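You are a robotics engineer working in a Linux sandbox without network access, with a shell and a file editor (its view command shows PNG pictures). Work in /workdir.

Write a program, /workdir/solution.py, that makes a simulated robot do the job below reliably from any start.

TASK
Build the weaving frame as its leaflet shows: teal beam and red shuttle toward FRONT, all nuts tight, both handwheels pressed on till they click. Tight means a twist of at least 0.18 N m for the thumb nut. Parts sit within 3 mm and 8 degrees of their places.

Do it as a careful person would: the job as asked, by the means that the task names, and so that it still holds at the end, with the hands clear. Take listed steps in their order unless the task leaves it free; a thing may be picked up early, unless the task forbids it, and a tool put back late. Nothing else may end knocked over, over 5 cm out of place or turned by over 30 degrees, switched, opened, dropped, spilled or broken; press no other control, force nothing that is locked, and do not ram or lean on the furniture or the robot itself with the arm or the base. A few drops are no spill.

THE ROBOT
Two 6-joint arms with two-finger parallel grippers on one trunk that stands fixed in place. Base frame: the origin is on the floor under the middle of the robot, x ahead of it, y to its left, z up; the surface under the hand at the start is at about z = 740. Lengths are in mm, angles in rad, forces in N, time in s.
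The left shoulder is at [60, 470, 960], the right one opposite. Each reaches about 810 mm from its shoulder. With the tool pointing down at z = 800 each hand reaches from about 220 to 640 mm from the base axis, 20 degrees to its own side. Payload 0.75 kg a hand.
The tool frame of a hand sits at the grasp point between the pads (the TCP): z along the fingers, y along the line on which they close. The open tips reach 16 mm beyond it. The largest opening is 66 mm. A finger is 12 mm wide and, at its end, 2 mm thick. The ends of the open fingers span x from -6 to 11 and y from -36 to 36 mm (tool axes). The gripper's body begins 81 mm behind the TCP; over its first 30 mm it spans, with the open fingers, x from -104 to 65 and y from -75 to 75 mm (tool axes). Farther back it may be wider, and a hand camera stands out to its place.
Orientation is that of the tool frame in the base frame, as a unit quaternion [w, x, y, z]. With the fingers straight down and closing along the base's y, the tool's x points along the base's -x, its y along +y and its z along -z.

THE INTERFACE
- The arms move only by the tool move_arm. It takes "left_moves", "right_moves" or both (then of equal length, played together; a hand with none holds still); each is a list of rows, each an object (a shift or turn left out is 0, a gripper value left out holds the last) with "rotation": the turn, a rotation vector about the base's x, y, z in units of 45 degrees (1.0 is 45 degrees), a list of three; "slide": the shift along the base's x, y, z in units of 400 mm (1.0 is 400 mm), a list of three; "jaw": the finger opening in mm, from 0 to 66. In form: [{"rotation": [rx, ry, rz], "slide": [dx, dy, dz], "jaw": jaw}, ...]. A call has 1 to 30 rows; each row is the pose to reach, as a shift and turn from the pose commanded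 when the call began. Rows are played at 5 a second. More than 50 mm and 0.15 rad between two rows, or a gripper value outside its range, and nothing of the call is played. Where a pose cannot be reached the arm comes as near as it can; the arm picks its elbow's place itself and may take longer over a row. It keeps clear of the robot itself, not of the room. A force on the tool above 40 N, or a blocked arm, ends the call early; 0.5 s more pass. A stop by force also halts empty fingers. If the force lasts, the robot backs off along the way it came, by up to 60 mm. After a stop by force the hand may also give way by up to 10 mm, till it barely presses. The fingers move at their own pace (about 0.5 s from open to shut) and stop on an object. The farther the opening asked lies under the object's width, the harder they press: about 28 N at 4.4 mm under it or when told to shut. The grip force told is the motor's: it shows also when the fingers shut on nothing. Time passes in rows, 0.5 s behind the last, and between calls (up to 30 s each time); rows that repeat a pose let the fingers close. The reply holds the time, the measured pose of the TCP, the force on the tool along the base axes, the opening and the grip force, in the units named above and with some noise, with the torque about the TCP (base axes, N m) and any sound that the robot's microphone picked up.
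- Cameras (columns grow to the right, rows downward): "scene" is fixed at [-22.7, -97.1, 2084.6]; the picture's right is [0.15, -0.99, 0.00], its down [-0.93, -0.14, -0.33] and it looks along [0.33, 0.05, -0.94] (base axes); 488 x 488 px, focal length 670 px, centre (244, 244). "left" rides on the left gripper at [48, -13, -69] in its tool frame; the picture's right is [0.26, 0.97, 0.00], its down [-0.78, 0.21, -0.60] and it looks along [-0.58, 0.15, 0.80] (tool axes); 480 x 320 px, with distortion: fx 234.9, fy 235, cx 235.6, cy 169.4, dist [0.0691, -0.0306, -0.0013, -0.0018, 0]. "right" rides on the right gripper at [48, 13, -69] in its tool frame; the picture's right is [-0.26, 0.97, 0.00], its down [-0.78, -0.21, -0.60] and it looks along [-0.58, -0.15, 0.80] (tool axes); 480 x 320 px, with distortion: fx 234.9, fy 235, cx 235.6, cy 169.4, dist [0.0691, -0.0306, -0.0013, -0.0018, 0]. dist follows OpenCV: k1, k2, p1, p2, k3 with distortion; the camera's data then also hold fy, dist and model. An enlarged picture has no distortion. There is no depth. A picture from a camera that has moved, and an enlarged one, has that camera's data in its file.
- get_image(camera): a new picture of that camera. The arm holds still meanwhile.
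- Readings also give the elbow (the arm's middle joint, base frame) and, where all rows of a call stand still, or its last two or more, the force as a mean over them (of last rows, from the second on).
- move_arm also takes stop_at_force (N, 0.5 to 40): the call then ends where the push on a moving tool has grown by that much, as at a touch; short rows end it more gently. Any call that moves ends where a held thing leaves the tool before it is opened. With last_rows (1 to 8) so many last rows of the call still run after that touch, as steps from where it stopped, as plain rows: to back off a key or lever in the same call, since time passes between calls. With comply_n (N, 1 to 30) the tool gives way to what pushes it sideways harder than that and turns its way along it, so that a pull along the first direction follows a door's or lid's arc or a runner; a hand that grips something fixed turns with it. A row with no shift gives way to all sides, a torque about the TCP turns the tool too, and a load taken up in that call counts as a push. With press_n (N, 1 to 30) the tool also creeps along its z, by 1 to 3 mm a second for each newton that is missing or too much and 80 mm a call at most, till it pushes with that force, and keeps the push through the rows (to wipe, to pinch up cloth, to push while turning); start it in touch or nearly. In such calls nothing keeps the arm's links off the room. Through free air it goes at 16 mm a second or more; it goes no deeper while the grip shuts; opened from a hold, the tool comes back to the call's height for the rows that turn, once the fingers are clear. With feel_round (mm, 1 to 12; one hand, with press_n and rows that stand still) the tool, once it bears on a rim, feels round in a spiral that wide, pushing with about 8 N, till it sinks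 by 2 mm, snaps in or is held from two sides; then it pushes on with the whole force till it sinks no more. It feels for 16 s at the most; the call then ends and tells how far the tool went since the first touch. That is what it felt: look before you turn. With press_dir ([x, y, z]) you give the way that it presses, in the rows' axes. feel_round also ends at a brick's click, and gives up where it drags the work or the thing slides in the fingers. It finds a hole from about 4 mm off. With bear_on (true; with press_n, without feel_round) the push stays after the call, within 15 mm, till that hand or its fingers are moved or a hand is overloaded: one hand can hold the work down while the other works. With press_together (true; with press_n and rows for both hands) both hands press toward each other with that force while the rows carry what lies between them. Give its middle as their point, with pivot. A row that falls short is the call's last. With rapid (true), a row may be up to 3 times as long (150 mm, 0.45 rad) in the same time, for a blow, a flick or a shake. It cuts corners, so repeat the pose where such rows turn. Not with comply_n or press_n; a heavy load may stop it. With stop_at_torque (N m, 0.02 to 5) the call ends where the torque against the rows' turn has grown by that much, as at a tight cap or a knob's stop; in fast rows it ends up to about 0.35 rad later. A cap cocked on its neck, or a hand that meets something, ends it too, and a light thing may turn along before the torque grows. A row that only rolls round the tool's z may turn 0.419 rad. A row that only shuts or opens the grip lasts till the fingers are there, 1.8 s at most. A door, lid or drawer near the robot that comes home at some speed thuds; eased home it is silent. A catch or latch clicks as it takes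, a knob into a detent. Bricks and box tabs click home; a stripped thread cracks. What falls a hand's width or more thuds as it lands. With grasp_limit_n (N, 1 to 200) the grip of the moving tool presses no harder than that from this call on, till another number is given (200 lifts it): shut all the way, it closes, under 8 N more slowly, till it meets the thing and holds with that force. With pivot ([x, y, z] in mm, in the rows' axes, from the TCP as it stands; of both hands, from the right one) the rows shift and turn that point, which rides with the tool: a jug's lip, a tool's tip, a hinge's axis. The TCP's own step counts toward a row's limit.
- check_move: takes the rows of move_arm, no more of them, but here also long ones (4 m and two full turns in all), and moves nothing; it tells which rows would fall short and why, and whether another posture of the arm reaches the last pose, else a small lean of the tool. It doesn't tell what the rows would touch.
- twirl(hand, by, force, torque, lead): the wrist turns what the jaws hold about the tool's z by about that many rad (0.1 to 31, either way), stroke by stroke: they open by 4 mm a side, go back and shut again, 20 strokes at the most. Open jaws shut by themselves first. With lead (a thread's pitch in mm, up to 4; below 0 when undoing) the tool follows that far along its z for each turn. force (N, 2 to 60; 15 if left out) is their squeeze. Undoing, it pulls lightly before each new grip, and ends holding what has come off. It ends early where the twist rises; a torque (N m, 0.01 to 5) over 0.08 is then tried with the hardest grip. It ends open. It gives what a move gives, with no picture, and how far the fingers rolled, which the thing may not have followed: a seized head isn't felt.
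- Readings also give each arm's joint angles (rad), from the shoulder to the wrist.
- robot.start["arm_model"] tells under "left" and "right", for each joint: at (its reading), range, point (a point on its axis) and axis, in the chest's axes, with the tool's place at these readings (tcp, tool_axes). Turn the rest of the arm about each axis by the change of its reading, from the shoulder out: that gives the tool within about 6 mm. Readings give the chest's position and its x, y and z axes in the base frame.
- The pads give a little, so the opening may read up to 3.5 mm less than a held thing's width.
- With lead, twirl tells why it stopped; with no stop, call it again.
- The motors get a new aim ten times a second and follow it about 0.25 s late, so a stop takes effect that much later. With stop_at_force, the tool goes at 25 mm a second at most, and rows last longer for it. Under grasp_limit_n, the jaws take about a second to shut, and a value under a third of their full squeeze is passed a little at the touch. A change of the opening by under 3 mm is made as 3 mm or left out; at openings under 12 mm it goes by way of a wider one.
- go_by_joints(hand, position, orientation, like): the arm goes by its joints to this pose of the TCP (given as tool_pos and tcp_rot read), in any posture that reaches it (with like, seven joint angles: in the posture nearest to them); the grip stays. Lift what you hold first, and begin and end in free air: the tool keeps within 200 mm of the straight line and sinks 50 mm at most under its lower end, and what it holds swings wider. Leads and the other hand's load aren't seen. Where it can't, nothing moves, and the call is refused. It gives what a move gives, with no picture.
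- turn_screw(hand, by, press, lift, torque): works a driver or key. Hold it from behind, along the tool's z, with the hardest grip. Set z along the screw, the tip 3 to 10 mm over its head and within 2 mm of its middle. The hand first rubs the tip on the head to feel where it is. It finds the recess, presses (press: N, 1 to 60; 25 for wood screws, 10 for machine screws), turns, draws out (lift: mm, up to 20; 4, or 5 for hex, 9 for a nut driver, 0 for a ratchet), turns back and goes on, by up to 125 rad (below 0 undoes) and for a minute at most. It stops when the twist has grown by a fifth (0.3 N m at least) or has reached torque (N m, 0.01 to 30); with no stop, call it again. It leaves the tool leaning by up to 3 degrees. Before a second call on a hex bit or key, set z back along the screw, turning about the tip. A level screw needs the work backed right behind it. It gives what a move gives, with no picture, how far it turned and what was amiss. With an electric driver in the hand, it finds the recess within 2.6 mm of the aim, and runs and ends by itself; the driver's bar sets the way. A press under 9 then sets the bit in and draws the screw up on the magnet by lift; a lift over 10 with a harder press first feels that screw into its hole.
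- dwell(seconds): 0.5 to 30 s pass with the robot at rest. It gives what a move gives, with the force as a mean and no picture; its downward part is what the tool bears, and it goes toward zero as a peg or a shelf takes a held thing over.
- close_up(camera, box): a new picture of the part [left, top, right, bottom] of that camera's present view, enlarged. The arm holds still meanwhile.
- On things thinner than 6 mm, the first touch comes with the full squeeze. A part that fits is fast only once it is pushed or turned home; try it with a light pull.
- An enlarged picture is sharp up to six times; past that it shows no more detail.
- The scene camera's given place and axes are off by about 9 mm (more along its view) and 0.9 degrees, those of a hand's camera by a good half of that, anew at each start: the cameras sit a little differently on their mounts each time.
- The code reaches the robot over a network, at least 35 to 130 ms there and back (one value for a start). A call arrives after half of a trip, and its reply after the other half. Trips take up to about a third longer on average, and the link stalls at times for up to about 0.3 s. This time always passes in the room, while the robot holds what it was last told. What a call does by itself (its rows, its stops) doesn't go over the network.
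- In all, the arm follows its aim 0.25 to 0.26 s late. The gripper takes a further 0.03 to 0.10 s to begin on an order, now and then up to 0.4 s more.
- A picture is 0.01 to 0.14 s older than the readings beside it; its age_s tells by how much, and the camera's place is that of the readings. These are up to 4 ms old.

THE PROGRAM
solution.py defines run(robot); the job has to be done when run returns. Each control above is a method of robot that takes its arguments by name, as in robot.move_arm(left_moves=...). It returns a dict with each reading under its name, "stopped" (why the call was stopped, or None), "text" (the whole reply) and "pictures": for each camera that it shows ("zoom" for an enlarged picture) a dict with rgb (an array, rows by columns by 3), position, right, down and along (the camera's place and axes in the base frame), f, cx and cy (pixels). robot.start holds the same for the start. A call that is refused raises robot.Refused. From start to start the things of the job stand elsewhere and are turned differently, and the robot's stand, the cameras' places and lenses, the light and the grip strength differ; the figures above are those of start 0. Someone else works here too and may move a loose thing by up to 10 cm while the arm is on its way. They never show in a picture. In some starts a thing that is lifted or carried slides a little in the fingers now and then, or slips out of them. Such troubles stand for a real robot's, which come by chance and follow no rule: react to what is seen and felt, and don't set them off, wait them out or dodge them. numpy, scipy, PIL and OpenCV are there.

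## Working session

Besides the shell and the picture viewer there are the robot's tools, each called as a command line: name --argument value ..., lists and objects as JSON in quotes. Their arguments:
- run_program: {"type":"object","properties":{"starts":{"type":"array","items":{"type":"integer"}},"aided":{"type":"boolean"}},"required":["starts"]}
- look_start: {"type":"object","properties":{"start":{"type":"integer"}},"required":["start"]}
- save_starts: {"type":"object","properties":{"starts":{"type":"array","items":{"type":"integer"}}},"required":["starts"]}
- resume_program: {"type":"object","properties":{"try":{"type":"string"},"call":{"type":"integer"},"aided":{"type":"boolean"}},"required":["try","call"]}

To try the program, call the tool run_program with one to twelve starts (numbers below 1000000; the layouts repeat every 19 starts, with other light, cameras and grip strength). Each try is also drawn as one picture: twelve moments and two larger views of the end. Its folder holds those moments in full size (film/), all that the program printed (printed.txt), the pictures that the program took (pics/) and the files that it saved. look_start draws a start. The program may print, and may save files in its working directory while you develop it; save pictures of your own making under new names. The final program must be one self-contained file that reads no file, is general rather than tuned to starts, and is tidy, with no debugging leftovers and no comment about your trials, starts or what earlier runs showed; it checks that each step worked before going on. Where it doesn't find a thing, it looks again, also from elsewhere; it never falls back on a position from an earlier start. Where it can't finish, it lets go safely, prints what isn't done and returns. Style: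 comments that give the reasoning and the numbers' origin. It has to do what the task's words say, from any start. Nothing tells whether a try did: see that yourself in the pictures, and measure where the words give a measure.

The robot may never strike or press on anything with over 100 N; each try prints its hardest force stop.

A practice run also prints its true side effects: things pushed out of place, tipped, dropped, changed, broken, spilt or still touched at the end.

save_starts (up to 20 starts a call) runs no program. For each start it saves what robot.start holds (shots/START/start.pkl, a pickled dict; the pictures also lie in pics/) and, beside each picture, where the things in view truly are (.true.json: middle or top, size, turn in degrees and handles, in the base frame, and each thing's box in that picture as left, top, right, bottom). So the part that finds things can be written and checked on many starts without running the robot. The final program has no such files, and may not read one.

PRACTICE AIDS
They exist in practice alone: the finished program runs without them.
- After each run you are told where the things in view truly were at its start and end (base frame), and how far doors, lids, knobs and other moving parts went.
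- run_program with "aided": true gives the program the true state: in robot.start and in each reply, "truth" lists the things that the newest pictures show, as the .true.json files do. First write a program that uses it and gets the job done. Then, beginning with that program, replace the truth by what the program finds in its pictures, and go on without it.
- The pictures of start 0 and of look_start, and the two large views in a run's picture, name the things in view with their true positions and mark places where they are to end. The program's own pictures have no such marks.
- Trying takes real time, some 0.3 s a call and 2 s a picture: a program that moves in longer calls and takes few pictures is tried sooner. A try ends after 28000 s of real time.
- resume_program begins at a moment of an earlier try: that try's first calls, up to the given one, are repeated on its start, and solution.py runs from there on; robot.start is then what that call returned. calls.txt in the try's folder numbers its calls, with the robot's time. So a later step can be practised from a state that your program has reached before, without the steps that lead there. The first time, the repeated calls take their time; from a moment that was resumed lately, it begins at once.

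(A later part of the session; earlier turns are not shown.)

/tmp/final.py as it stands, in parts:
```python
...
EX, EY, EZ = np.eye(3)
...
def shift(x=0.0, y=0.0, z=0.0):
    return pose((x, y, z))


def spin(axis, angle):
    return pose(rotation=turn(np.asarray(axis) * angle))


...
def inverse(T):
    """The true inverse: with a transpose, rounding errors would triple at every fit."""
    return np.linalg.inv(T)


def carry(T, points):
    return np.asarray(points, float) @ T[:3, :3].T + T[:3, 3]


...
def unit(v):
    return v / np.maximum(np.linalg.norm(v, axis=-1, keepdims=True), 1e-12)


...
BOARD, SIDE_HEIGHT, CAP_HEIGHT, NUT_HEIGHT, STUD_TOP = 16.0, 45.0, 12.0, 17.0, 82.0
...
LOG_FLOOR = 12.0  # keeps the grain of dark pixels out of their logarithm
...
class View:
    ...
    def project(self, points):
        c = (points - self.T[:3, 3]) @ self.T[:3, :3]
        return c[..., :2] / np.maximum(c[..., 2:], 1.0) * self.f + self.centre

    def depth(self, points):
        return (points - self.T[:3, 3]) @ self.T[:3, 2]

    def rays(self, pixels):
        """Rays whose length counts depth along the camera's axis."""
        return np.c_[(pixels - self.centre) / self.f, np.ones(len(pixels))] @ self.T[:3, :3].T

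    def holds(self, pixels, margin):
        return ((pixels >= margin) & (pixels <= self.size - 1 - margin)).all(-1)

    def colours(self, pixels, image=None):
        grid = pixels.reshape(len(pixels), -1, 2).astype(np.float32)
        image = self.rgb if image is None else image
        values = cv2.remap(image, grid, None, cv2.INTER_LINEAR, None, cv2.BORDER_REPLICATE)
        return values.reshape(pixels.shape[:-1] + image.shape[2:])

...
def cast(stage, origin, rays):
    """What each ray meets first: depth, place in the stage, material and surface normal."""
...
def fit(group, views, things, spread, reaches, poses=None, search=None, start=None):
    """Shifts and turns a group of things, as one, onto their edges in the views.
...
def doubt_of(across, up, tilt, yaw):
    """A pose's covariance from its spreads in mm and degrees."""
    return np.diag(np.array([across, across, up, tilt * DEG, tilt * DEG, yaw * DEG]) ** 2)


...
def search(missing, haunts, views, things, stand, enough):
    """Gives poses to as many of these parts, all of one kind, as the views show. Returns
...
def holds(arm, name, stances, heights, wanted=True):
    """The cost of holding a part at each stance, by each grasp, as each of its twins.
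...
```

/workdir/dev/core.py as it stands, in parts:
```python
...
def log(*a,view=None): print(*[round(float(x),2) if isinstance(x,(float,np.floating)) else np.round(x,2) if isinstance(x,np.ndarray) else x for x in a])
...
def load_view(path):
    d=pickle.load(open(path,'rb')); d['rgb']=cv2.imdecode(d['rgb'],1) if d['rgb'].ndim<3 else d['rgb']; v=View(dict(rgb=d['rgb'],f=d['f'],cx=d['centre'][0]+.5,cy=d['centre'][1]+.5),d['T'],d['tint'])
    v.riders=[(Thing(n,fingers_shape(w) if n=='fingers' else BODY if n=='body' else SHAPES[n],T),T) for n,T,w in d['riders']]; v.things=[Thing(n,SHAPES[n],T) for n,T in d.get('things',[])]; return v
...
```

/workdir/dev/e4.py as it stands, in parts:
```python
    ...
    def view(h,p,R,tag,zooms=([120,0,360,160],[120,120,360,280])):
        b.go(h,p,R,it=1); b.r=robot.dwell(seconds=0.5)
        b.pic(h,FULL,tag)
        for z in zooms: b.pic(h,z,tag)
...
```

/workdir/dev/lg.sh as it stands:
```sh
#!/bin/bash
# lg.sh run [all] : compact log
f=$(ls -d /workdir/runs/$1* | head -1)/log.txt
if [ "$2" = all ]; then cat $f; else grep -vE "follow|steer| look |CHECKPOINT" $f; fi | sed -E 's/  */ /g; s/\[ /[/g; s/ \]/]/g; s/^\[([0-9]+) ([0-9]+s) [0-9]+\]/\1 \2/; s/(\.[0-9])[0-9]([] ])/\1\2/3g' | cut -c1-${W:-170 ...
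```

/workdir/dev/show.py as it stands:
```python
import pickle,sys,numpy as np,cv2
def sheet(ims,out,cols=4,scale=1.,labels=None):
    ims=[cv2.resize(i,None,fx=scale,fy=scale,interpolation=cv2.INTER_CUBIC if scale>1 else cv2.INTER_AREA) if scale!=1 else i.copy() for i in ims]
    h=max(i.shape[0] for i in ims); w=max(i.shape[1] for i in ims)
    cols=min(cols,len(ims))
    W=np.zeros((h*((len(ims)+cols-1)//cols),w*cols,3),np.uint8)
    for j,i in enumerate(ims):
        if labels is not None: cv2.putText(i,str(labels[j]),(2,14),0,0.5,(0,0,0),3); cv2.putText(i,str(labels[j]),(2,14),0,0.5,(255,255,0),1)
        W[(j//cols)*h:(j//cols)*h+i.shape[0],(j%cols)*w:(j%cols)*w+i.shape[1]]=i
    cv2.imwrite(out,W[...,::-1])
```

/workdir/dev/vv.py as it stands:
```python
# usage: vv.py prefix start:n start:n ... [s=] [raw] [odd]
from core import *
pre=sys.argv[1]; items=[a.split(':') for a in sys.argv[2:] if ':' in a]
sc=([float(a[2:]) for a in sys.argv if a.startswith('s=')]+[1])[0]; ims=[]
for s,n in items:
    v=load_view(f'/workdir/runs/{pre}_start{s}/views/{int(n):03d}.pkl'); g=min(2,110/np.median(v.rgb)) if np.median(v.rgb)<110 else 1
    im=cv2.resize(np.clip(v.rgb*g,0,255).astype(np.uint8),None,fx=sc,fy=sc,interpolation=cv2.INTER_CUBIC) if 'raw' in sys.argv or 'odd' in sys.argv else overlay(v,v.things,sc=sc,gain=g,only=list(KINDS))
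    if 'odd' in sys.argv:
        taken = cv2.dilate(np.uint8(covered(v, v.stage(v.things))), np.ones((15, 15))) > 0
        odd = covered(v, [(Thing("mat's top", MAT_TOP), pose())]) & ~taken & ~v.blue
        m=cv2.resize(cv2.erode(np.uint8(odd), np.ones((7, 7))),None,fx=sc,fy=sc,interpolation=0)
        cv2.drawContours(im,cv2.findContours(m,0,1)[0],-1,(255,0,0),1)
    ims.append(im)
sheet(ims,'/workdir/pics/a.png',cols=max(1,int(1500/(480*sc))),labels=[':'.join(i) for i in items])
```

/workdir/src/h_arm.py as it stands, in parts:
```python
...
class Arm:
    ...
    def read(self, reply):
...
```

```bash
cd /workdir/dev; ls ../runs | cut -c1-3 | sort -u | tr '\n' ' '; cat > t102.py <<'EOF'
from core import *
import re
runs=sorted(sum((glob.glob(f'/workdir/runs/{p}_start*') for p in sys.argv[1:]),[]))
def feature(view,cap,T,things):
    T=T if (inverse(T)@view.T)[2,3]>6 else T@shift(z=6)@spin(EX,np.pi)@shift(z=-6)
    xs=np.arange(12,40.1,0.5)
    pts=carry(T,np.array([(x,y,CAP_HEIGHT) for y in np.linspace(-6,6,7) for x in xs]))
    px=view.project(pts)
    stage=[(t,P) for t,P in view.stage(things) if t is not cap]
    seen=view.holds(px,3)
    for d in ((0,0),(4,0),(-4,0),(0,4),(0,-4)):
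        seen&=cast(stage,view.T[:3,3],view.rays(px+d))[0]>view.depth(pts)-1
    light=np.log(view.colours(px).mean(1)+LOG_FLOOR).reshape(7,-1); seen=seen.reshape(7,-1)
    step=light[:,4:]-light[:,:-4]; ok=seen[:,4:]&seen[:,:-4]
    prof=np.where(ok.sum(0)>=4,(step*ok).sum(0)/np.maximum(ok.sum(0),1),0)
    face=unit(view.T[:3,3]-pts.mean(0))@T[:3,2]
    return prof.max(),-prof.min(),(ok.sum(0)>=4).mean(),face
res=[]
for run in runs:
    L=open(run+'/log.txt').read().split('\n')
    for i,l in enumerate(L):
        if re.search(r'measure cap 1',l):
            for m in L[i:i-12:-1]:
                g=re.search(r'#(\d+)\s+look',m)
                if g: break
            if not g: continue
            n=int(g.group(1)); mer=float(re.search(r'tries \d+ ([-\d.]+)',l).group(1))
            kind='take' if 'odd' in L[i+1] and not any('gripped' in m for m in L[i-30:i] if 1) else 'seat' if 'SEATED' in L[i+1] else 'other'
            if (run,n) in [(r[0],r[1]) for r in res[-3:]]: continue
            try: v=load_view(f'{run}/views/{n:03d}.pkl')
            except Exception: continue
            held=[t for t,T in v.riders if t.name=='cap']
            caps=[t for t in v.things if t.name=='cap']
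            tip=[T for t,T in v.riders if t.name=='fingers'][0][:3,3]
            cap=held[0] if held else min(caps,key=lambda t:np.linalg.norm(t.middle-tip))
            if np.linalg.norm(cap.middle-tip)>75: continue
            v.riders=[(a,b) for a,b in v.riders if a is not cap]
            things=[x for x in v.things if x is not cap]
            T=fit([cap],[v],things,doubt_of(1.5,1.5,2,2),(6.,3.,1.5),[cap.T])[0][0]
            f=feature(v,cap,T,things); tongue=(inverse(T)@v.T)[2,3]<6
            res.append((run,n,bool(held),tongue,*f))
pickle.dump(res,open('/tmp/tongue.pkl','wb'))
EOF
time python t102.py 064 062 060 05; cat > t103.py <<'EOF'
import pickle,numpy as np
res=pickle.load(open('/tmp/tongue.pkl','rb'))
ok=[r for r in res if r[6]>0.6 and r[7]>0.5]
print(len(res),len(ok))
for held in (0,1):
    a=[r for r in ok if not r[3] and r[2]==held]; v=np.array([max(r[4:6]) for r in a]); print('held',held,len(a),np.percentile(v,[50,90,99]).round(3))
    print([(r[0][-12:],r[1],round(float(r[4]),2),round(float(r[5]),2)) for r in sorted(a,key=lambda r:-max(r[4:6]))[:12]])
print('tongue',[(r[0][-12:],r[1],int(r[2]),round(float(r[4]),2),round(float(r[5]),2),round(float(r[7]),2)) for r in ok if r[3]])
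EOF
python t103.py
```

```text
002 003 004 005 006 007 008 009 010 011 012 013 014 015 016 017 018 019 020 021 022 023 024 025 026 027 028 029 030 031 032 033 034 035 036 037 038 039 040 041 042 043 044 045 046 047 048 049 050 051 052 053 054 055 056 057 059 060 061 062 063 064 886 760
held 0 322 [0.021 0.035 0.064]
[('064_start105', 77, 0.32, 0.42), ('064_start105', 73, 0.37, 0.39), ('/060_start84', 76, 0.02, 0.06), ('/060_start85', 209, 0.06, 0.01), ('/060_start86', 94, 0.02, 0.06), ('064_start103', 83, 0.06, 0.04), ('/062_start92', 88, 0.04, 0.05), ('/062_start89', 84, 0.05, 0.04), ('/062_start94', 81, 0.01, 0.05), ('/060_start80', 81, 0.03, 0.05), ('/062_start97', 85, 0.03, 0.05), ('/062_start93', 72, 0.04, 0.02)]
held 1 433 [0.072 0.107 0.188]
[('064_start105', 75, 0.19, 0.48), ('064_start105', 76, 0.21, 0.45), ('064_start105', 74, 0.39, 0.41), ('/060_start77', 79, 0.21, 0.02), ('/060_start77', 72, 0.19, 0.11), ('/062_start91', 64, 0.18, -0.0), ('/062_start93', 64, 0.16, 0.17), ('/060_start77', 71, 0.17, 0.1), ('/060_start77', 60, 0.17, -0.01), ('/062_start91', 65, 0.16, -0.0), ('/062_start97', 79, 0.16, 0.01), ('/062_start90', 54, 0.07, 0.16)]
tongue [('/060_start86', 83, 0, 0.35, 0.37, 0.98), ('/060_start86', 84, 1, 0.42, 0.37, 0.95), ('/060_start86', 85, 1, 0.2, 0.46, 0.95), ('/060_start86', 86, 0, 0.28, 0.5, 0.79), ('/062_start93', 79, 0, 0.35, 0.2, 0.61)]
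real	0m26.681s
user	0m25.546s
sys	0m1.030s
```

```bash
cd /workdir/dev; cat > t104.py <<'EOF'
from core import *
import re
runs=sorted(sum((glob.glob(f'/workdir/runs/{p}_start*') for p in sys.argv[1:]),[]))
TURN_OVER = shift(z=CAP_HEIGHT / 2) @ spin(EX, np.pi) @ shift(z=-CAP_HEIGHT / 2)
CAP_FACE = np.array([(x, y, CAP_HEIGHT) for y in range(-6, 7, 3) for x in range(12, 41)], float)
def feature(view,T,stage):
    eye = carry(inverse(T), view.T[:3, 3]) - CAP_FACE.mean(0)
    points = carry(T if eye[2] > 0 else T @ TURN_OVER, CAP_FACE)
    pixels = view.project(points)
    seen = view.holds(pixels, 3) & (cast(stage, view.T[:3, 3], view.rays(pixels))[0] > view.depth(points) - 1)
    seen = cv2.erode(np.uint8(seen).reshape(5, -1), np.ones((3, 7)))
    light = np.log(view.colours(pixels).mean(1) + LOG_FLOOR).reshape(5, -1)
    steps = (light[:, 2:] - light[:, :-2]) * seen[:, 1:-1]
    return eye[2]<0, np.abs(np.median(steps,0)).max(), seen.mean(), abs(unit(eye)[2]), np.linalg.norm(eye)
res=[]
for run in runs:
    L=open(run+'/log.txt').read().split('\n')
    i=[k for k,l in enumerate(L) if 'CHECKPOINT' in l][0]
    n=max(int(g.group(1)) for l in L[:i] for g in [re.search(r'#(\d+)\s+look',l)] if g)
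    things=load_view(f'{run}/views/{n+1:03d}.pkl').things
    for k in range(1,n+1):
        v=load_view(f'{run}/views/{k:03d}.pkl')
        for cap in [t for t in things if t.name=='cap']:
            if not v.holds(v.project(cap.middle),10) or v.depth(cap.middle)<20: continue
            T=fit([cap],[v],things,doubt_of(1.,1.,1,1),(3.,1.5),[cap.T])[0][0]
            res.append((run[-11:],k,*feature(v,T,[(t,P) for t,P in v.stage(things) if t is not cap])))
ok=[r for r in res if r[4]>0.9 and r[5]>0.5]
a=[r for r in ok if not r[2]]; print(len(res),len(ok),np.percentile([r[3] for r in a],[50,90,95,99]).round(2))
f=lambda r:(r[0],r[1],*[round(float(x),2) for x in r[3:]])
print([f(r) for r in sorted(a,key=lambda r:-r[3])[:16]]); print([f(r) for r in ok if r[2]])
EOF
time python t104.py 064 062 060
```

```text
Traceback (most recent call last):
  File "/workdir/dev/t104.py", line 20, in <module>
    things=load_view(f'{run}/views/{n+1:03d}.pkl').things
           ~~~~~~~~~^^^^^^^^^^^^^^^^^^^^^^^^^^^^^^
  File "/workdir/dev/core.py", line 9, in load_view
    d=pickle.load(open(path,'rb')); d['rgb']=cv2.imdecode(d['rgb'],1) if d['rgb'].ndim<3 else d['rgb']; v=View(dict(rgb=d['rgb'],f=d['f'],cx=d['centre'][0]+.5,cy=d['centre'][1]+.5),d['T'],d['tint'])
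                  ~~~~^^^^^^^^^^^
FileNotFoundError: [Errno 2] No such file or directory: '/workdir/runs/060_start82/views/025.pkl'

real	0m3.593s
user	0m3.249s
sys	0m0.191s
```

```bash
cd /workdir/dev; sed -i "s|    things=load_view(f'{run}/views/{n+1:03d}.pkl').things|    if not os.path.exists(f'{run}/views/{n+1:03d}.pkl'): continue\n&|" t104.py; time python t104.py 064 062 060
```

```text
1429 794 [0.02 0.04 0.04 0.08]
[('64_start105', 23, 0.47, 1.0, 0.68, 186.12), ('64_start105', 3, 0.42, 1.0, 0.74, 318.09), ('64_start105', 17, 0.35, 1.0, 0.55, 262.92), ('64_start105', 1, 0.25, 1.0, 0.69, 403.95), ('64_start105', 4, 0.25, 1.0, 0.97, 251.33), ('060_start83', 1, 0.21, 1.0, 0.72, 343.3), ('060_start83', 1, 0.14, 1.0, 0.77, 395.42), ('062_start95', 21, 0.08, 1.0, 0.64, 186.48), ('062_start90', 24, 0.08, 1.0, 0.62, 217.5), ('64_start111', 1, 0.08, 1.0, 0.68, 383.99), ('060_start83', 1, 0.08, 1.0, 0.95, 280.01), ('64_start111', 19, 0.08, 1.0, 0.58, 235.02), ('64_start107', 24, 0.07, 1.0, 0.64, 182.7), ('64_start111', 22, 0.06, 1.0, 0.91, 170.22), ('64_start111', 20, 0.06, 1.0, 0.69, 182.94), ('64_start111', 18, 0.05, 1.0, 0.52, 156.26)]
[('060_start80', 19, 0.41, 1.0, 0.73, 278.34), ('060_start80', 20, 0.46, 1.0, 0.89, 314.7), ('060_start80', 21, 0.35, 1.0, 0.69, 202.61), ('060_start80', 22, 0.54, 1.0, 0.73, 189.5), ('060_start80', 23, 0.37, 1.0, 0.75, 298.79), ('060_start81', 1, 0.28, 1.0, 0.78, 486.48), ('060_start81', 2, 0.26, 1.0, 0.86, 462.55), ('060_start81', 5, 0.49, 1.0, 0.64, 308.7), ('060_start81', 6, 0.44, 1.0, 0.76, 370.7), ('060_start81', 18, 0.2, 1.0, 0.82, 450.58), ('060_start81', 19, 0.63, 1.0, 0.72, 192.13), ('060_start81', 20, 0.37, 1.0, 0.69, 240.67), ('060_start81', 24, 0.16, 1.0, 0.69, 373.58), ('060_start84', 2, 0.13, 1.0, 0.57, 436.03), ('060_start84',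 5, 0.41, 1.0, 0.58, 309.93), ('060_start84', 17, 0.49, 1.0, 0.7, 192.88), ('060_start84', 18, 0.41, 1.0, 0.67, 199.73), ('060_start84', 19, 0.52, 1.0, 0.59, 187.55), ('060_start86', 1, 0.27, 1.0, 0.69, 415.39), ('060_start86', 3, 0.41, 1.0, 0.75, 328.84), ('060_start86', 4, 0.26, 1.0, 0.97, 266.07), ('060_start86', 17, 0.31, 1.0, 0.57, 269.62), ('060_start86', 21, 0.47, 1.0, 0.71, 192.71), ('060_start86', 22, 0.38, 1.0, 0.72, 199.88), ('062_start92', 3, 0.56, 1.0, 0.53, 287.51), ('062_start92', 19, 0.56, 1.0, 0.53, 319.31), ('062_start92', 20, 0.53, 1.0, 0.75, 293.19), ('062_start92', 23, 0.51, 1.0, 0.7, 196.57), ('062_start92', 24, 0.43, 1.0, 0.71, 200.76), ('062_start93', 1, 0.18, 1.0, 0.56, 484.2), ('062_start93', 2, 0.15, 1.0, 0.5, 481.96), ('062_start93', 3, 0.51, 1.0, 0.51, 285.77), ('062_start93', 4, 0.25, 1.0, 0.85, 299.47), ('062_start93', 5, 0.48, 1.0, 0.73, 334.82), ('062_start93', 6, 0.32, 1.0, 0.61, 389.53), ('062_start93', 19, 0.6, 1.0, 0.66, 199.88), ('062_start93', 20, 0.31, 1.0, 0.71, 194.3), ('062_start99', 19, 0.43, 1.0, 0.67, 199.5), ('062_start99', 20, 0.7, 1.0, 0.73, 193.55), ('062_start99', 21, 0.5, 1.0, 0.73, 274.39), ('062_start99', 22, 0.56, 1.0, 0.89, 314.05), ('062_start99', 23, 0.41, 1.0, 0.74, 297.71), ('64_start100', 1, 0.33, 1.0, 0.82, 499.15), ('64_start100', 2, 0.18, 1.0, 0.87, 463.72), ('64_start100', 4, 0.35, 1.0, 0.5, 304.71), ('64_start100', 6, 0.36, 1.0, 0.77, 369.72), ('64_start100', 17, 0.57, 1.0, 0.73, 193.35), ('64_start100', 18, 0.43, 1.0, 0.69, 199.07), ('64_start101', 18, 0.53, 1.0, 0.65, 196.37), ('64_start101', 20, 0.3, 1.0, 0.77, 259.07), ('64_start101', 23, 0.63, 1.0, 0.72, 191.84), ('64_start103', 2, 0.19, 1.0, 0.57, 436.25), ('64_start103', 5, 0.44, 1.0, 0.59, 311.41), ('64_start103', 17, 0.79, 0.92, 0.63, 192.97), ('64_start111',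 3, 0.63, 1.0, 0.54, 284.6), ('64_start111', 23, 0.63, 1.0, 0.71, 193.91), ('64_start111', 24, 0.47, 1.0, 0.71, 199.67)]
real	0m16.819s
user	0m15.637s
sys	0m0.916s
```

```bash
cd /workdir; ls shots/0; python - <<'EOF'
import json,glob
d=json.load(open(glob.glob('/workdir/shots/0/pics/*scene.true.json')[0]))
d=d if isinstance(d,list) else d.get('things',d)
for t in d: print({k:v for k,v in t.items() if k in('name','middle','top','size','turn')})
EOF
cd dev; python - <<'EOF'
from core import *
v=load_view('/workdir/runs/064_start105/views/024.pkl'); print(v.T[:3,3],v.T[:3,2]); print([T[:3,3] for t,T in v.riders])
v=load_view('/workdir/runs/064_start105/views/023.pkl'); print(v.T[:3,3],v.T[:3,2]); print([T[:3,3] for t,T in v.riders])
EOF
```

```text
pics
start.pkl
{'name': 'frame base', 'size': [172.0, 230.0, 82.0]}
{'name': 'frame side', 'size': [20.0, 220.0, 45.0]}
{'name': 'frame side', 'size': [20.0, 220.0, 45.0]}
{'name': 'teal cloth beam', 'size': [27.0, 27.0, 175.0]}
{'name': 'cream warp beam', 'size': [27.0, 27.0, 175.0]}
{'name': 'bearing cap', 'size': [20.0, 56.0, 18.0]}
{'name': 'bearing cap', 'size': [20.0, 56.0, 18.0]}
{'name': 'bearing cap', 'size': [20.0, 56.0, 18.0]}
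{'name': 'bearing cap', 'size': [20.0, 56.0, 18.0]}
{'name': 'heddle', 'size': [160.0, 8.0, 84.0]}
{'name': 'shed stick', 'size': [160.0, 6.0, 32.0]}
{'name': 'red stick shuttle', 'size': [160.0, 11.0, 32.0]}
{'name': 'handwheel', 'size': [39.0, 39.0, 16.0]}
{'name': 'handwheel', 'size': [39.0, 39.0, 16.0]}
{'name': 'thumb nut', 'size': [26.0, 26.0, 17.0]}
{'name': 'thumb nut', 'size': [26.0, 26.0, 17.0]}
[  7.96081606 538.98809953 114.56308332] [ 0.38367815 -0.87212893 -0.30361522]
[array([ 38.86033465, 467.16596468,  84.23010165]), array([-241.4170664 , -272.79587163,  287.38339762]), array([-241.4170664 , -272.79587163,  287.38339762])]
[127.45221167 517.00003599 129.83452791] [-0.36751345 -0.83905986 -0.4011389 ]
[array([ 96.70350089, 449.00765905,  91.56453186]), array([-241.33050909, -272.7936312 ,  287.4723767 ]), array([-241.33050909, -272.7936312 ,  287.4723767 ])]
```

View /workdir/runs/064_start100/film/11_*.png

```text
The path /workdir/runs/064_start100/film/11_*.png does not exist. Please provide a valid path.
```

```bash
cd /workdir; f=$(ls runs/064_start100/film/11_*); python - <<EOF
import cv2,glob,numpy as np
a=cv2.imread("$f"); b=cv2.imread(sorted(glob.glob('runs/064_start108/film/11_*'))[0]); print(a.shape)
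cv2.imwrite('pics/a.png',np.hstack([a,b]))
EOF
ls runs/064_start100/pics | head -3; tail -30 runs/064_start108/printed.txt | cut -c1-200 | sort | uniq -c | sort -rn | head
```

```text
(400, 640, 3)
000_left.json
000_left.png
000_right.json
      1 Trouble: not to be found: shuttle.
      1 Traceback (most recent call last):
      1 RuntimeError: dev time limit
      1   File "solution.py", line 3468, in f
      1   File "solution.py", line 3447, in run
      1   File "solution.py", line 3406, in build
      1   File "solution.py", line 3364, in recover
      1   File "solution.py", line 2300, in find_frame
      1   File "solution.py", line 1704, in view_of
      1   File "solution.py", line 1664, in travel
```

View /workdir/pics/a.png

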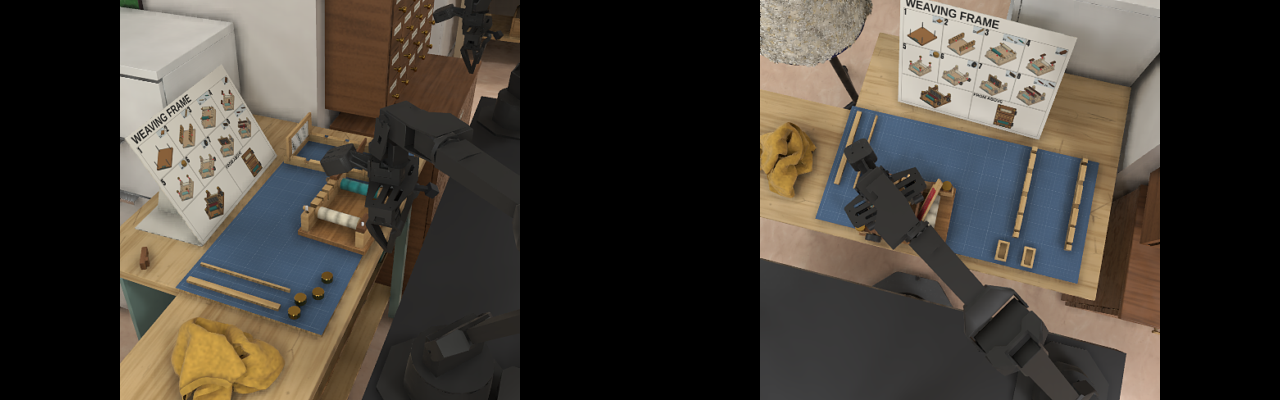

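```bash
cd /workdir/dev; W=170 ./lg.sh 064_start108 all | awk '$1>=1345 && $1<=1385' | grep -v -E "steer" | cut -c1-170 | head -60
```

```text
1352 2014s lowered -0.51 of 0.0 owed 1.99 [0.1 -0.9 0.5 25.5 16.7 -4.3] [-3.4 -2.2 4.]
1354 2017s follow right 6 [-0.95 1.45 -0.2 0.0 0.6 -0.3] [0.6 0. -2.6]
1355 2017s #199 look left True [-0.5 0. -0.5 0.3 -1.3 -0.1] 1 0.6
1355 2017s measure base 16 tries 0 0.84 [-0.41 0.1 0.1 -0.0 0.2 -0.9]
1355 2017s SEATED? shed stick [[0.41, 0.3, 0.36, 0.33, 0.36, 0.35, 0.26, 0.24]]
1356 2021s follow left 15 [0.24 0.4 -0.96 -1.6 3.8 -2.1] [1.2 -2.2 0.8]
1357 2026s follow right 19 [-0.85 -2.53 -1.6 -5.9 4.1 9.0] [2.5 1.5 -2.1]
1358 2026s #200 look right True [-0.6 -0.4 -0.4 -0.6 -0.5 1.7] 5 0.56
1358 2026s measure base 16 tries 0 0.56 [0.42 0.5 -0.2 0.0 0.2 3.6]
1358 2026s SEATED? shed stick [[0.41, 0.29, 0.35, 0.33, 0.35, 0.36, 0.26, 0.26], [0.64, 0.24, 0.3, 0.25, 0.24, 0.26, 0.14, 0.15]]
1358 2026s CHECKPOINT 1358
1358 2026s MOVE shuttle right 3.36 to [-30. 0.] lean [0. -0.26 -0.9]
1359 2032s follow right 28 [0.42 -0.64 -0.6 -0.4 9.3 -3.8] [0.4 -0.4 -2.]
1360 2032s #201 look right True [-0.2 -0.4 -0.1 0.5 0.1 0.3] 2 0.54
1360 2032s measure shuttle 1 tries 0 0.85 [-0.34 -1.4 1.1 -2.3 9.9 -2.4]
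1360 2032s odd 0.0
1361 2034s follow right 5 [0.81 0.37 0.8 1.1 -2.7 -5.6] [1.4 0.4 2.3]
1365 2037s reached [-0.15 0.53 1.3]
1366 2038s gripped 9.9 6
1367 2040s follow right 5 [-0.83 0.42 -0.0 1.9 4.8 6.2] [0.4 -0.6 -2.9]
1368 2040s #202 look right True [-0.3 -0.6 -0.3 0.8 -0.8 0.6] 3 0.54
1368 2040s measure shuttle 1 tries 0 0.89 [-0.87 -0.8 0.2 -16.7 -1.0 -4.6]
1369 2045s >> 'stopped in row 21 (right hand): the held thing left the tool; the commanded pose is now the measured one' stopped in row 21 (right hand): the held thing le
1369 2045s follow right 28 [-43.85 73.86 -31.3 2.1 -16.7 343.8] [2.5 3.3 0.4]
1369 2045s travel [-0.13 -0.12 0.1 -0.0 0.0 0.2]
1369 2045s TROUBLE the right arm was held up on its way 
1369 2045s CHECKPOINT 1369
1372 2049s follow right 6 [1.89 -1.88 -1.0 -2.6 5.5 -7.3] [-5.6 -5.2 -1.3]
1373 2049s #203 look right True [-0.4 -0.1 0.2 -1.6 -0.7 0.2] 1 0.54
1373 2049s frame 0.63 [0.13 0.0 -0.0 0.5 2.2 -0.5]
1373 2049s measure base 17 tries 0 0.62 [0.23 -0.1 0.0 0.2 0.0 -0.7]
1374 2051s follow right 5 [-1.17 0.93 0.8 -1.8 -1.5 2.9] [4.7 6.0 -0.8]
1375 2051s #204 look right True [-0.2 -0. -0. -0.3 -0.5 0.8] 0 0.53
1376 2059s follow right 29 [-0.82 -0.73 -0.3 6.2 1.4 5.5] [-4.0 -4.9 -0.6]
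1377 2059s #205 look right True [-0.2 -0.5 0.1 0.5 1.2 -0.2] 2 0.54
1378 2062s follow right 10 [1.53 -0.7 0. -0.76 -3.9 1.8] [5.8 5.7 -0.1]
1379 2062s #206 look right True [-0.2 -0.2 -0.1 0.1 0.5 -0.] 1 0.53
1380 2067s follow right 18 [-1.05 0.86 0.0 1.4 -1.1 -5.2] [3.5 5.3 -0.9]
1381 2067s #207 look right True [-0.2 -0.2 -0. 0.2 1. 0.1] 1 0.54
1382 2072s follow right 13 [-0.28 0.51 -1.2 -0.4 1.2 -0.6] [0.9 2.4 2.6]
1383 2075s follow left 16 [-1.34 1.13 -0.0 -1.2 -2.2 -6.5] [-4.1 6.1 -0.4]
1384 2075s #208 look left True [-0.2 0. -0.1 -0.3 0.3 0.3] 1 0.55
1385 2081s follow left 16 [1.05 -1.02 1.0 0.8 5.4 10.2] [0.6 -2.2 1.6]
```

```bash
cd /workdir; cat src/j_grasps.py
```

```text
# ======================================================================================
# The ways to hold each part, and which of them an arm can use at a given place.
# ======================================================================================

PINCH = np.array([3.4, 0.0, 13.0])  # between the fingertips, 3 mm short of their ends
HOVER = 45.0  # so far off a grasp, the fingers are clear of the part
ALL_ROUND = range(-165, 181, 15)
ASLANT = (-55, -45, -30, -15, 0, 15, 30, 45, 55)
# How far each finger opens beyond the part, the margin that it then keeps from other things,
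# and the cost of that. Costs count in about a half of what it takes to move a part once.
PLAYS = [(9.0, 3.5, 0.0), (6.0, 2.0, 0.3), (4.0, 2.0, 0.6), (3.0, 0.8, 1.2)]


def grasps_at(point, closing, width, leans, deeper=0.0, cost=0.0):
    """Tool poses that pinch a part at a point, leaning about the closing line by so many
    degrees, with the camera on either side. Round parts are taken deeper in the fingers."""
    for lean, flip in itertools.product(leans, (1, -1)):
        pointing = turn(closing * lean * DEG) @ (EY if closing[2] else -EZ)
        axes = np.c_[np.cross(flip * closing, pointing), flip * closing, pointing]
        yield pose(point - axes @ (PINCH - EZ * deeper), axes), width, cost


class Grasps:
    def __init__(self, name, axis, folds, *families):
        """The part looks the same after each of so many turns about the axis: its twins."""
        self.twins = np.array([spin(axis, 2 * np.pi * k / folds) for k in range(folds)])
        # The gripper's body must keep off the part itself, too.
        kept = [grasp for grasp in itertools.chain(*families) if all(
            (carry(grasp[0], BODY_SKIN) @ s.normals.T - s.offsets).max(1).min() > 6
            for s in SHAPES[name].solids)]
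        self.poses, self.widths, self.costs = (np.array(column) for column in zip(*kept))

    def nearest(self, tool, number):
        """The number and twin of the grasp that comes nearest to a tool pose in the part's
        frame. The present number stands unless another is clearly nearer."""
        pinches = (self.twins @ self.poses[:, None] @ pose(PINCH)).reshape(-1, 4, 4)
        off = np.linalg.norm(gap(pinches, tool @ pose(PINCH)) * (1, 1, 1, 60, 60, 60), axis=1)
        off = off.reshape(len(self.poses), -1)
        off[number] -= 4
        number, twin = np.unravel_index(off.argmin(), off.shape)
        return number, self.twins[twin]


def beam_grasps(name):
    return Grasps(name, EY, 36, *[grasps_at((0, y, 0), EX, 29, ASLANT[1:-1], 5, abs(y) / 60)
                                  for y in (-25, 0, 25)])


def slat_grasps(name, z, width):
    return Grasps(name, EZ, 2, *[grasps_at((0, y, z), EX, width, ASLANT, 0, abs(y) / 80)
                                 for y in (-40, -20, 0, 20, 40)])


# For turning, a nut lies along the wrist's last joint, in the middle of the pads: near their
# edge it is squeezed out as the twist grows.
NUT_TWIRL = shift(3, 0, 21.5) @ DOWN
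# A side is held by one of the posts between its slots.
POSTS = [(-46.5, 0.5), (-15.5, 0.0), (15.5, 0.0), (46.5, 0.5)]
GRASPS = {
    "side": Grasps("side", EZ, 2, *[grasps_at((x, 0, 33), EY, 20, ASLANT, 0, cost)
                                    for x, cost in POSTS]),
    "teal beam": beam_grasps("teal beam"),
    "cream beam": beam_grasps("cream beam"),
    # Held by its ends, a cap can be rolled upright; from its back, only if it is taken high.
    "cap": Grasps("cap", EZ, 1, grasps_at((14, 0, 6.5), EY, 20, ALL_ROUND),
                  grasps_at((15, 0, 6.5), EX, 56, ALL_ROUND, 0, 0.4),
                  grasps_at((15, 0, 3.5), EX, 56, (-142, -135, -128, 128, 135, 142), 0, 0.4),
                  grasps_at((8, 0, 6), EZ, 12, ALL_ROUND, 0, 0.4),
                  # At the end of the reach, the leaning fingers get at its nearer upper edge.
                  *[grasps_at((x, 0, 9), closing, width, (-46, -38, 38, 46), 0, 1.5)
                    for x, closing, width in ((4, EY, 20), (26, EY, 20), (15, EX, 56))]),
    "nut": Grasps("nut", EZ, 12, grasps_at((0, 0, 9), EY, 25.5, ALL_ROUND, 2.5),
                  [(NUT_TWIRL, 25.5, 0.0)]),
    "wheel": Grasps("wheel", EY, 72, grasps_at((0, -1, -2), EX, 39.8, range(-90, 91, 15))),
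    "heddle": slat_grasps("heddle", 70, 8),
    "shed stick": slat_grasps("shed stick", 21, 6),
    "shuttle": slat_grasps("shuttle", 22, 6),
}


def backed_off(tools, distance):
    """Tool poses moved off their grasps, as steeply upward as the fingers' faces allow."""
    closing, moved = tools[..., :3, 1], tools.copy()
    moved[..., :3, 3] += distance * unit(EZ - closing * closing[..., 2:])
    return moved


def strain(arm, tools):
    """The cost of these tool poses for the arm, regardless of what stands about. It grows
    with the tool's lean, the camera's, and toward the limits of the joints."""
    q = arm.model.joints(np.array([tools, backed_off(tools, HOVER)]))
    # A nearly stretched arm steers poorly; keeping the elbow bent costs only 8 mm of reach.
    spare = np.minimum(np.minimum(arm.spare(q[0]), arm.spare(q[1])), q[..., 2].min(0) - 0.6)
    steep = -tools[:, 2, 2]
    sight = -tools[:, 2, :3] @ unit(PINCH - arm.model.mount()[:3, 3])
    cost = 1.5 * (1 - steep) + 1.2 * (1 - sight) + 1.2 * np.clip(1 - spare / 0.25, 0, 1) ** 2
    return np.where(spare > 0.01, cost, np.inf)


def squeeze(tools, width, heights):
    """The cost of fitting the hand in at these poses, and the opening to come in with."""
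    cost, opening = np.full(len(tools), np.inf), np.zeros(len(tools))
    left = np.flatnonzero(heights.clear(tools, BODY_SKIN, 6.0))
    for play, margin, price in PLAYS:
        wide = min(width + 2 * play, WIDEST)
        fits = heights.clear(tools[left], finger_points(wide), margin)
        cost[left[fits]], opening[left[fits]] = price, wide
        left = left[~fits]
    return cost, opening


def bearable(arm, tools, heights):
    """The plan's margins are there to take up what a load lies off its intended grasp.
    Whether these true tool poses stay within them."""
    return (arm.reaches(tools) > -0.03) & heights.clear(tools, BODY_SKIN, 0.8)


def holds(arm, name, stances, heights, wanted=True):
    """The cost of holding a part at each stance, by each grasp, as each of its twins.
    Without an arm, only the hand is considered."""
    grasps = GRASPS[name]
    tools = np.array(stances)[:, None, None] @ (grasps.twins @ grasps.poses[:, None])
    # The tool leans by 57 degrees at the most, and its closing line by 33.
    able = (tools[..., 2, 2] < -0.55) & (np.abs(tools[..., 2, 1]) < 0.55)
    able &= np.asarray(wanted)[..., None]
    cost = np.where(able, grasps.costs[:, None], np.inf)
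    if arm is not None and able.any():
        cost[able] += strain(arm, tools[able])
    for width in set(grasps.widths):
        some = np.isfinite(cost) & (grasps.widths == width)[:, None]
        cost[some] += squeeze(tools[some], width, heights)[0]
    return cost


# ======================================================================================
# The leaflet's steps, and planning how a part gets to its seat.
# ======================================================================================

AXLE_Z = BOARD + SLOTS[2][2] + 6  # a beam's stubs, 12 mm thick, lie on the floors of their slots
SIDE_TOP = BOARD + SIDE_HEIGHT
WHEEL_Y = -89.0
APPROACH = 24.0  # a wheel starts so far short of its seat; its bore meets the stub at 12.5
CORNERS = list(itertools.product(both(STUD_X), both(STUD_Y)))
STEPS = [
    [("side", shift(0, y, BOARD)) for y in both(STUD_Y)],
    [("teal beam", shift(-BEAM_X, 0, AXLE_Z)), ("cream beam", shift(BEAM_X, 0, AXLE_Z))],
    [("cap", flat(x, y, SIDE_TOP, np.pi * (x > 0))) for x, y in CORNERS],
    [("nut", shift(x, y, SIDE_TOP + CAP_HEIGHT)) for x, y in CORNERS],
    [("wheel", shift(x, WHEEL_Y, AXLE_Z)) for x in both(BEAM_X)],
    [("heddle", shift(z=BOARD + SLOTS[0][2]))],
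    [("shuttle", shift(-STICK_X, 0, BOARD + SLOTS[1][2])),
     ("shed stick", shift(STICK_X, 0, BOARD + SLOTS[1][2]))],
]
# How far above their seats parts are planned to be let go. A nut slips on its stud's tip by
# some 2.5 mm before the thread takes. The sticks are put right down, but there a finger that
# opens leans on the heddle, which the plan would not allow.
LET_GO = {"shuttle": 7.0, "shed stick": 7.0, "nut": 6.5}
# How a part can be set down on the mat for a while, and at what cost.
PARKING = {
    "side": [(UPRIGHT, 0)],
    "cap": [(UPRIGHT, 0), (ON_SIDE, 0.3), (ON_OTHER_SIDE, 0.3), (UPSIDE_DOWN, 0.3)],
    "nut": [(UPRIGHT, 0), (ON_SIDE, 2)],
    "wheel": [(ON_SIDE, 0.5), (ON_OTHER_SIDE, 0.5)],
}
MOVE_COST = 2.0


class Seat:
    def __init__(self, step, name, T):
        self.step, self.name, self.T = step, name, T
        self.part, self.tried = None, False
        self.done = False  # a nut has to be tight as well

    @property
    def last_held(self):
        """The part's pose when the hand lets go, in the base's frame."""
        return shift(z=LET_GO.get(self.name, 0)) @ self.T

    @property
    def grasps(self):
        """Which grasps will do: a nut is turned about the tool's own axis, and a wheel is
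        pushed from behind."""
        poses = GRASPS[self.name].poses
        if self.name == "nut":
            return np.arange(len(poses)) == len(poses) - 1
        return (poses[:, 1, 2] > 0.2) | (self.name != "wheel")


class Move:
    """One arm takes a part by a grasp and sets it down at a goal: a seat or a parking place."""

    def __init__(self, cost, arm, part, number, twin, goal, seat):
        self.cost, self.arm, self.part, self.goal, self.seat = cost, arm, part, goal, seat
        grasps, self.number = GRASPS[part.name], number
        self.grasp, self.width = grasps.poses[number], grasps.widths[number]
        self.twin = grasps.twins[twin]


def parking_places(name, heights, base, rng, count):
    """Random free places on the mat, and on the base's board if its pose is given, and what it
    costs to use each."""
    # Beams and slats can only go back to their holders; a wheel may, if a cradle is empty.
    places = [pose(place) for place in HOLDERS.get(name, ())
              if name != "wheel" or heights.under(np.array([place]), 1.0)[0] < 20]
    costs = [1.0 if name == "wheel" else 4.0] * len(places)
    grounds = [(pose(), MAT_HALF, 1.0)] + ([] if base is None else [(base @ shift(z=BOARD), 45, 0.3)])
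    for (rest, cost), (ground, half, share) in itertools.product(PARKING.get(name, ()), grounds):
        rest = rest @ pose(-SHAPES[name].middle)
        rest[2, 3] -= carry(rest, SHAPES[name].corners)[:, 2].min()
        poses = hinge(2, rng.uniform(-np.pi, np.pi, 12 * count))
        poses[:, :2, 3] = rng.uniform(-1, 1, (len(poses), 2)) * half
        poses = ground @ poses @ rest
        spots = SKINS[name] @ poses[:, :3, :3].swapaxes(1, 2) + poses[:, None, :3, 3]
        free = heights.under(spots, 12.0) < ground[2, 3] + 7.5
        free &= (np.abs(spots[..., :2]) < MAT_HALF - 8).all(2)
        chosen = poses[free.all(1)][:int(share * count / (1 + 2 * cost))]
        places += list(chosen)
        costs += [cost] * len(chosen)
    return places, np.array(costs, float)


def holds_as_it_lies(arm, part, stances, heights, wanted):
    """As holds, but a part that is in that hand counts as it truly lies there."""
    cost = holds(arm, part.name, stances, heights, wanted)
    if part.holder is arm:
        tools = np.array(stances)[:, None] @ GRASPS[part.name].twins @ inverse(part.T)
        able = bearable(arm, tools.reshape(-1, 4, 4), heights)
        cost[:, part.grasp][~able.reshape(len(stances), -1)] = np.inf
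    return cost


def plan_move(bench, part, seats, places=(), prices=()):
    """The first move on the cheapest way of a part to one of the seats, by way of these
    parking places if that helps. With no seats, the way ends at a parking place."""
    heights, name = bench.heights([part]), part.name
    stances = [bench.base.T @ seat.last_held for seat in seats] + list(places)
    numbers = np.arange(len(GRASPS[name].poses))
    taking, setting = [], []  # by arm, grasp and twin; by arm, stance and grasp
    for arm in bench.arms:
        cost = holds(arm, name, [part.world], heights, arm.load is None and part.holder is None)[0]
        if part.holder is arm:
            cost[part.grasp] = 0
        taking.append(cost + [[bench.grudges[part, arm, number]] for number in numbers])
        # A relay may go on by any grasp; otherwise only those count that can be had now.
        wanted = np.array([seat.grasps for seat in seats] + [numbers >= 0] * len(places))
        if not (len(seats) and len(places)):
            wanted &= np.isfinite(cost).any(1)
        cost = holds_as_it_lies(arm, part, stances, heights, wanted)
        if name == "wheel" and seats:
            before = [bench.base.T @ shift(y=-APPROACH) @ seat.T for seat in seats]
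            cost[:len(seats)] = np.maximum(
                cost[:len(seats)], holds_as_it_lies(arm, part, before, heights, wanted[:len(seats)]))
        setting.append(cost.min(2))
    taking, setting = np.array(taking), np.array(setting)
    for k, seat in enumerate(seats):
        setting[:, k] += [[bench.hindrance(arm, seat)] for arm in bench.arms]
    prices = np.r_[np.zeros(len(seats)), prices]
    to_go = np.where(np.arange(len(stances)) < (len(seats) or len(stances)), 0, np.inf)
    for _ in range(4):
        onward = (setting + (to_go + prices)[:, None]).min(1) + MOVE_COST
        to_go = np.minimum(to_go, (setting + onward[:, None]).min((0, 2)))
    arriving = setting + (to_go + prices)[:, None] + MOVE_COST
    total = taking + arriving.min(1)[..., None]
    a, number, twin = np.unravel_index(total.argmin(), total.shape)
    k = arriving[a, :, number].argmin()
    return Move(total.min(), bench.arms[a], part, number, twin, stances[k],
                seats[k] if k < len(seats) else None)
```

```bash
cd /workdir/dev; python vv.py 064 108:201 108:202 108:203 108:204 108:205 108:206 raw; grep -h "gripped" ../runs/06[0-4]_start*/log.txt | awk '$NF==6{print $(NF-1)}' | sort -n | uniq -c | tr '\n' ';'; echo; grep -l "left the tool" ../runs/0[3-6]*/log.txt | while read f; do n=$(grep -n "left the tool" $f | head -1 | cut -d: -f1); echo $f $(head -$n $f | grep MOVE | tail -1 | cut -c1-70) $(head -$n $f | grep gripped | tail -1); done
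```

```text
      3 0.0;      1 4.4;      4 4.7;     31 4.8;     23 4.9;      9 5.0;      3 5.1;      1 9.5;      5 9.6;     12 9.7;      6 9.8;     15 9.9;      2 10.0;
../runs/037_start8/log.txt [395 492s 231] MOVE nut left 2.42 to [95. 70.] lean [ 0. 0. -1.] [403 505s 241] gripped 24.8 25.5
../runs/049_start40/log.txt [467 583s 795] MOVE cap left 11.37 to [-32.74 237.95 10. ] lean [0. [476 600s 807] gripped 55.3 56
../runs/049_start43/log.txt [73 111s 147] MOVE side left 4.74 to [ 0. -70.] lean [ 0.71 0. -0. [80 120s 154] gripped 19.4 20
../runs/049_start45/log.txt [860 1224s 2171] MOVE nut right 2.87 to [-95. 70.] lean [ 0. 0. -1.] [868 1238s 2182] gripped 24.8 25.5
../runs/057_start73/log.txt [850 1600s 3202] MOVE nut left 2.27 to [ 95. -70.] lean [ 0. 0. -1.] [857 1611s 3211] gripped 25.1 25.5
../runs/057_start74/log.txt [44 60s 151] MOVE side left 2.19 to [ 0. 70.] lean [ 0.26 0. -0.97] [53 96s 179] gripped 19.2 20
../runs/060_start77/log.txt [843 1327s 2662] MOVE nut left 5.49 to [-70.15 -23.98 15.37] lean [ 0 [852 1344s 2699] gripped 25.1 25.5
../runs/060_start81/log.txt [306 416s 700] MOVE nut right 2.39 to [-128.46 -334.84 0.03] lean [ [314 436s 721] gripped 25.1 25.5
../runs/060_start84/log.txt [1146 1790s 3455] MOVE shuttle left 5.21 to [-30. 0.] lean [ 0. 0. [1155 1809s 3470] gripped 4.4 6
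../runs/061_start87/log.txt [618 810s 1778] MOVE shed stick right 4.51 to [30. 0.] lean [ 0. 0 [625 818s 1787] gripped 4.8 6
../runs/064_start108/log.txt [1358 2026s 5046] MOVE shuttle right 3.36 to [-30. 0.] lean [ 0. - [1366 2038s 5059] gripped 9.9 6
../runs/064_start110/log.txt [627 874s 2069] MOVE nut left 2.39 to [-95. 70.] lean [ 0. 0. -1.] [634 882s 2078] gripped 25.1 25.5
```

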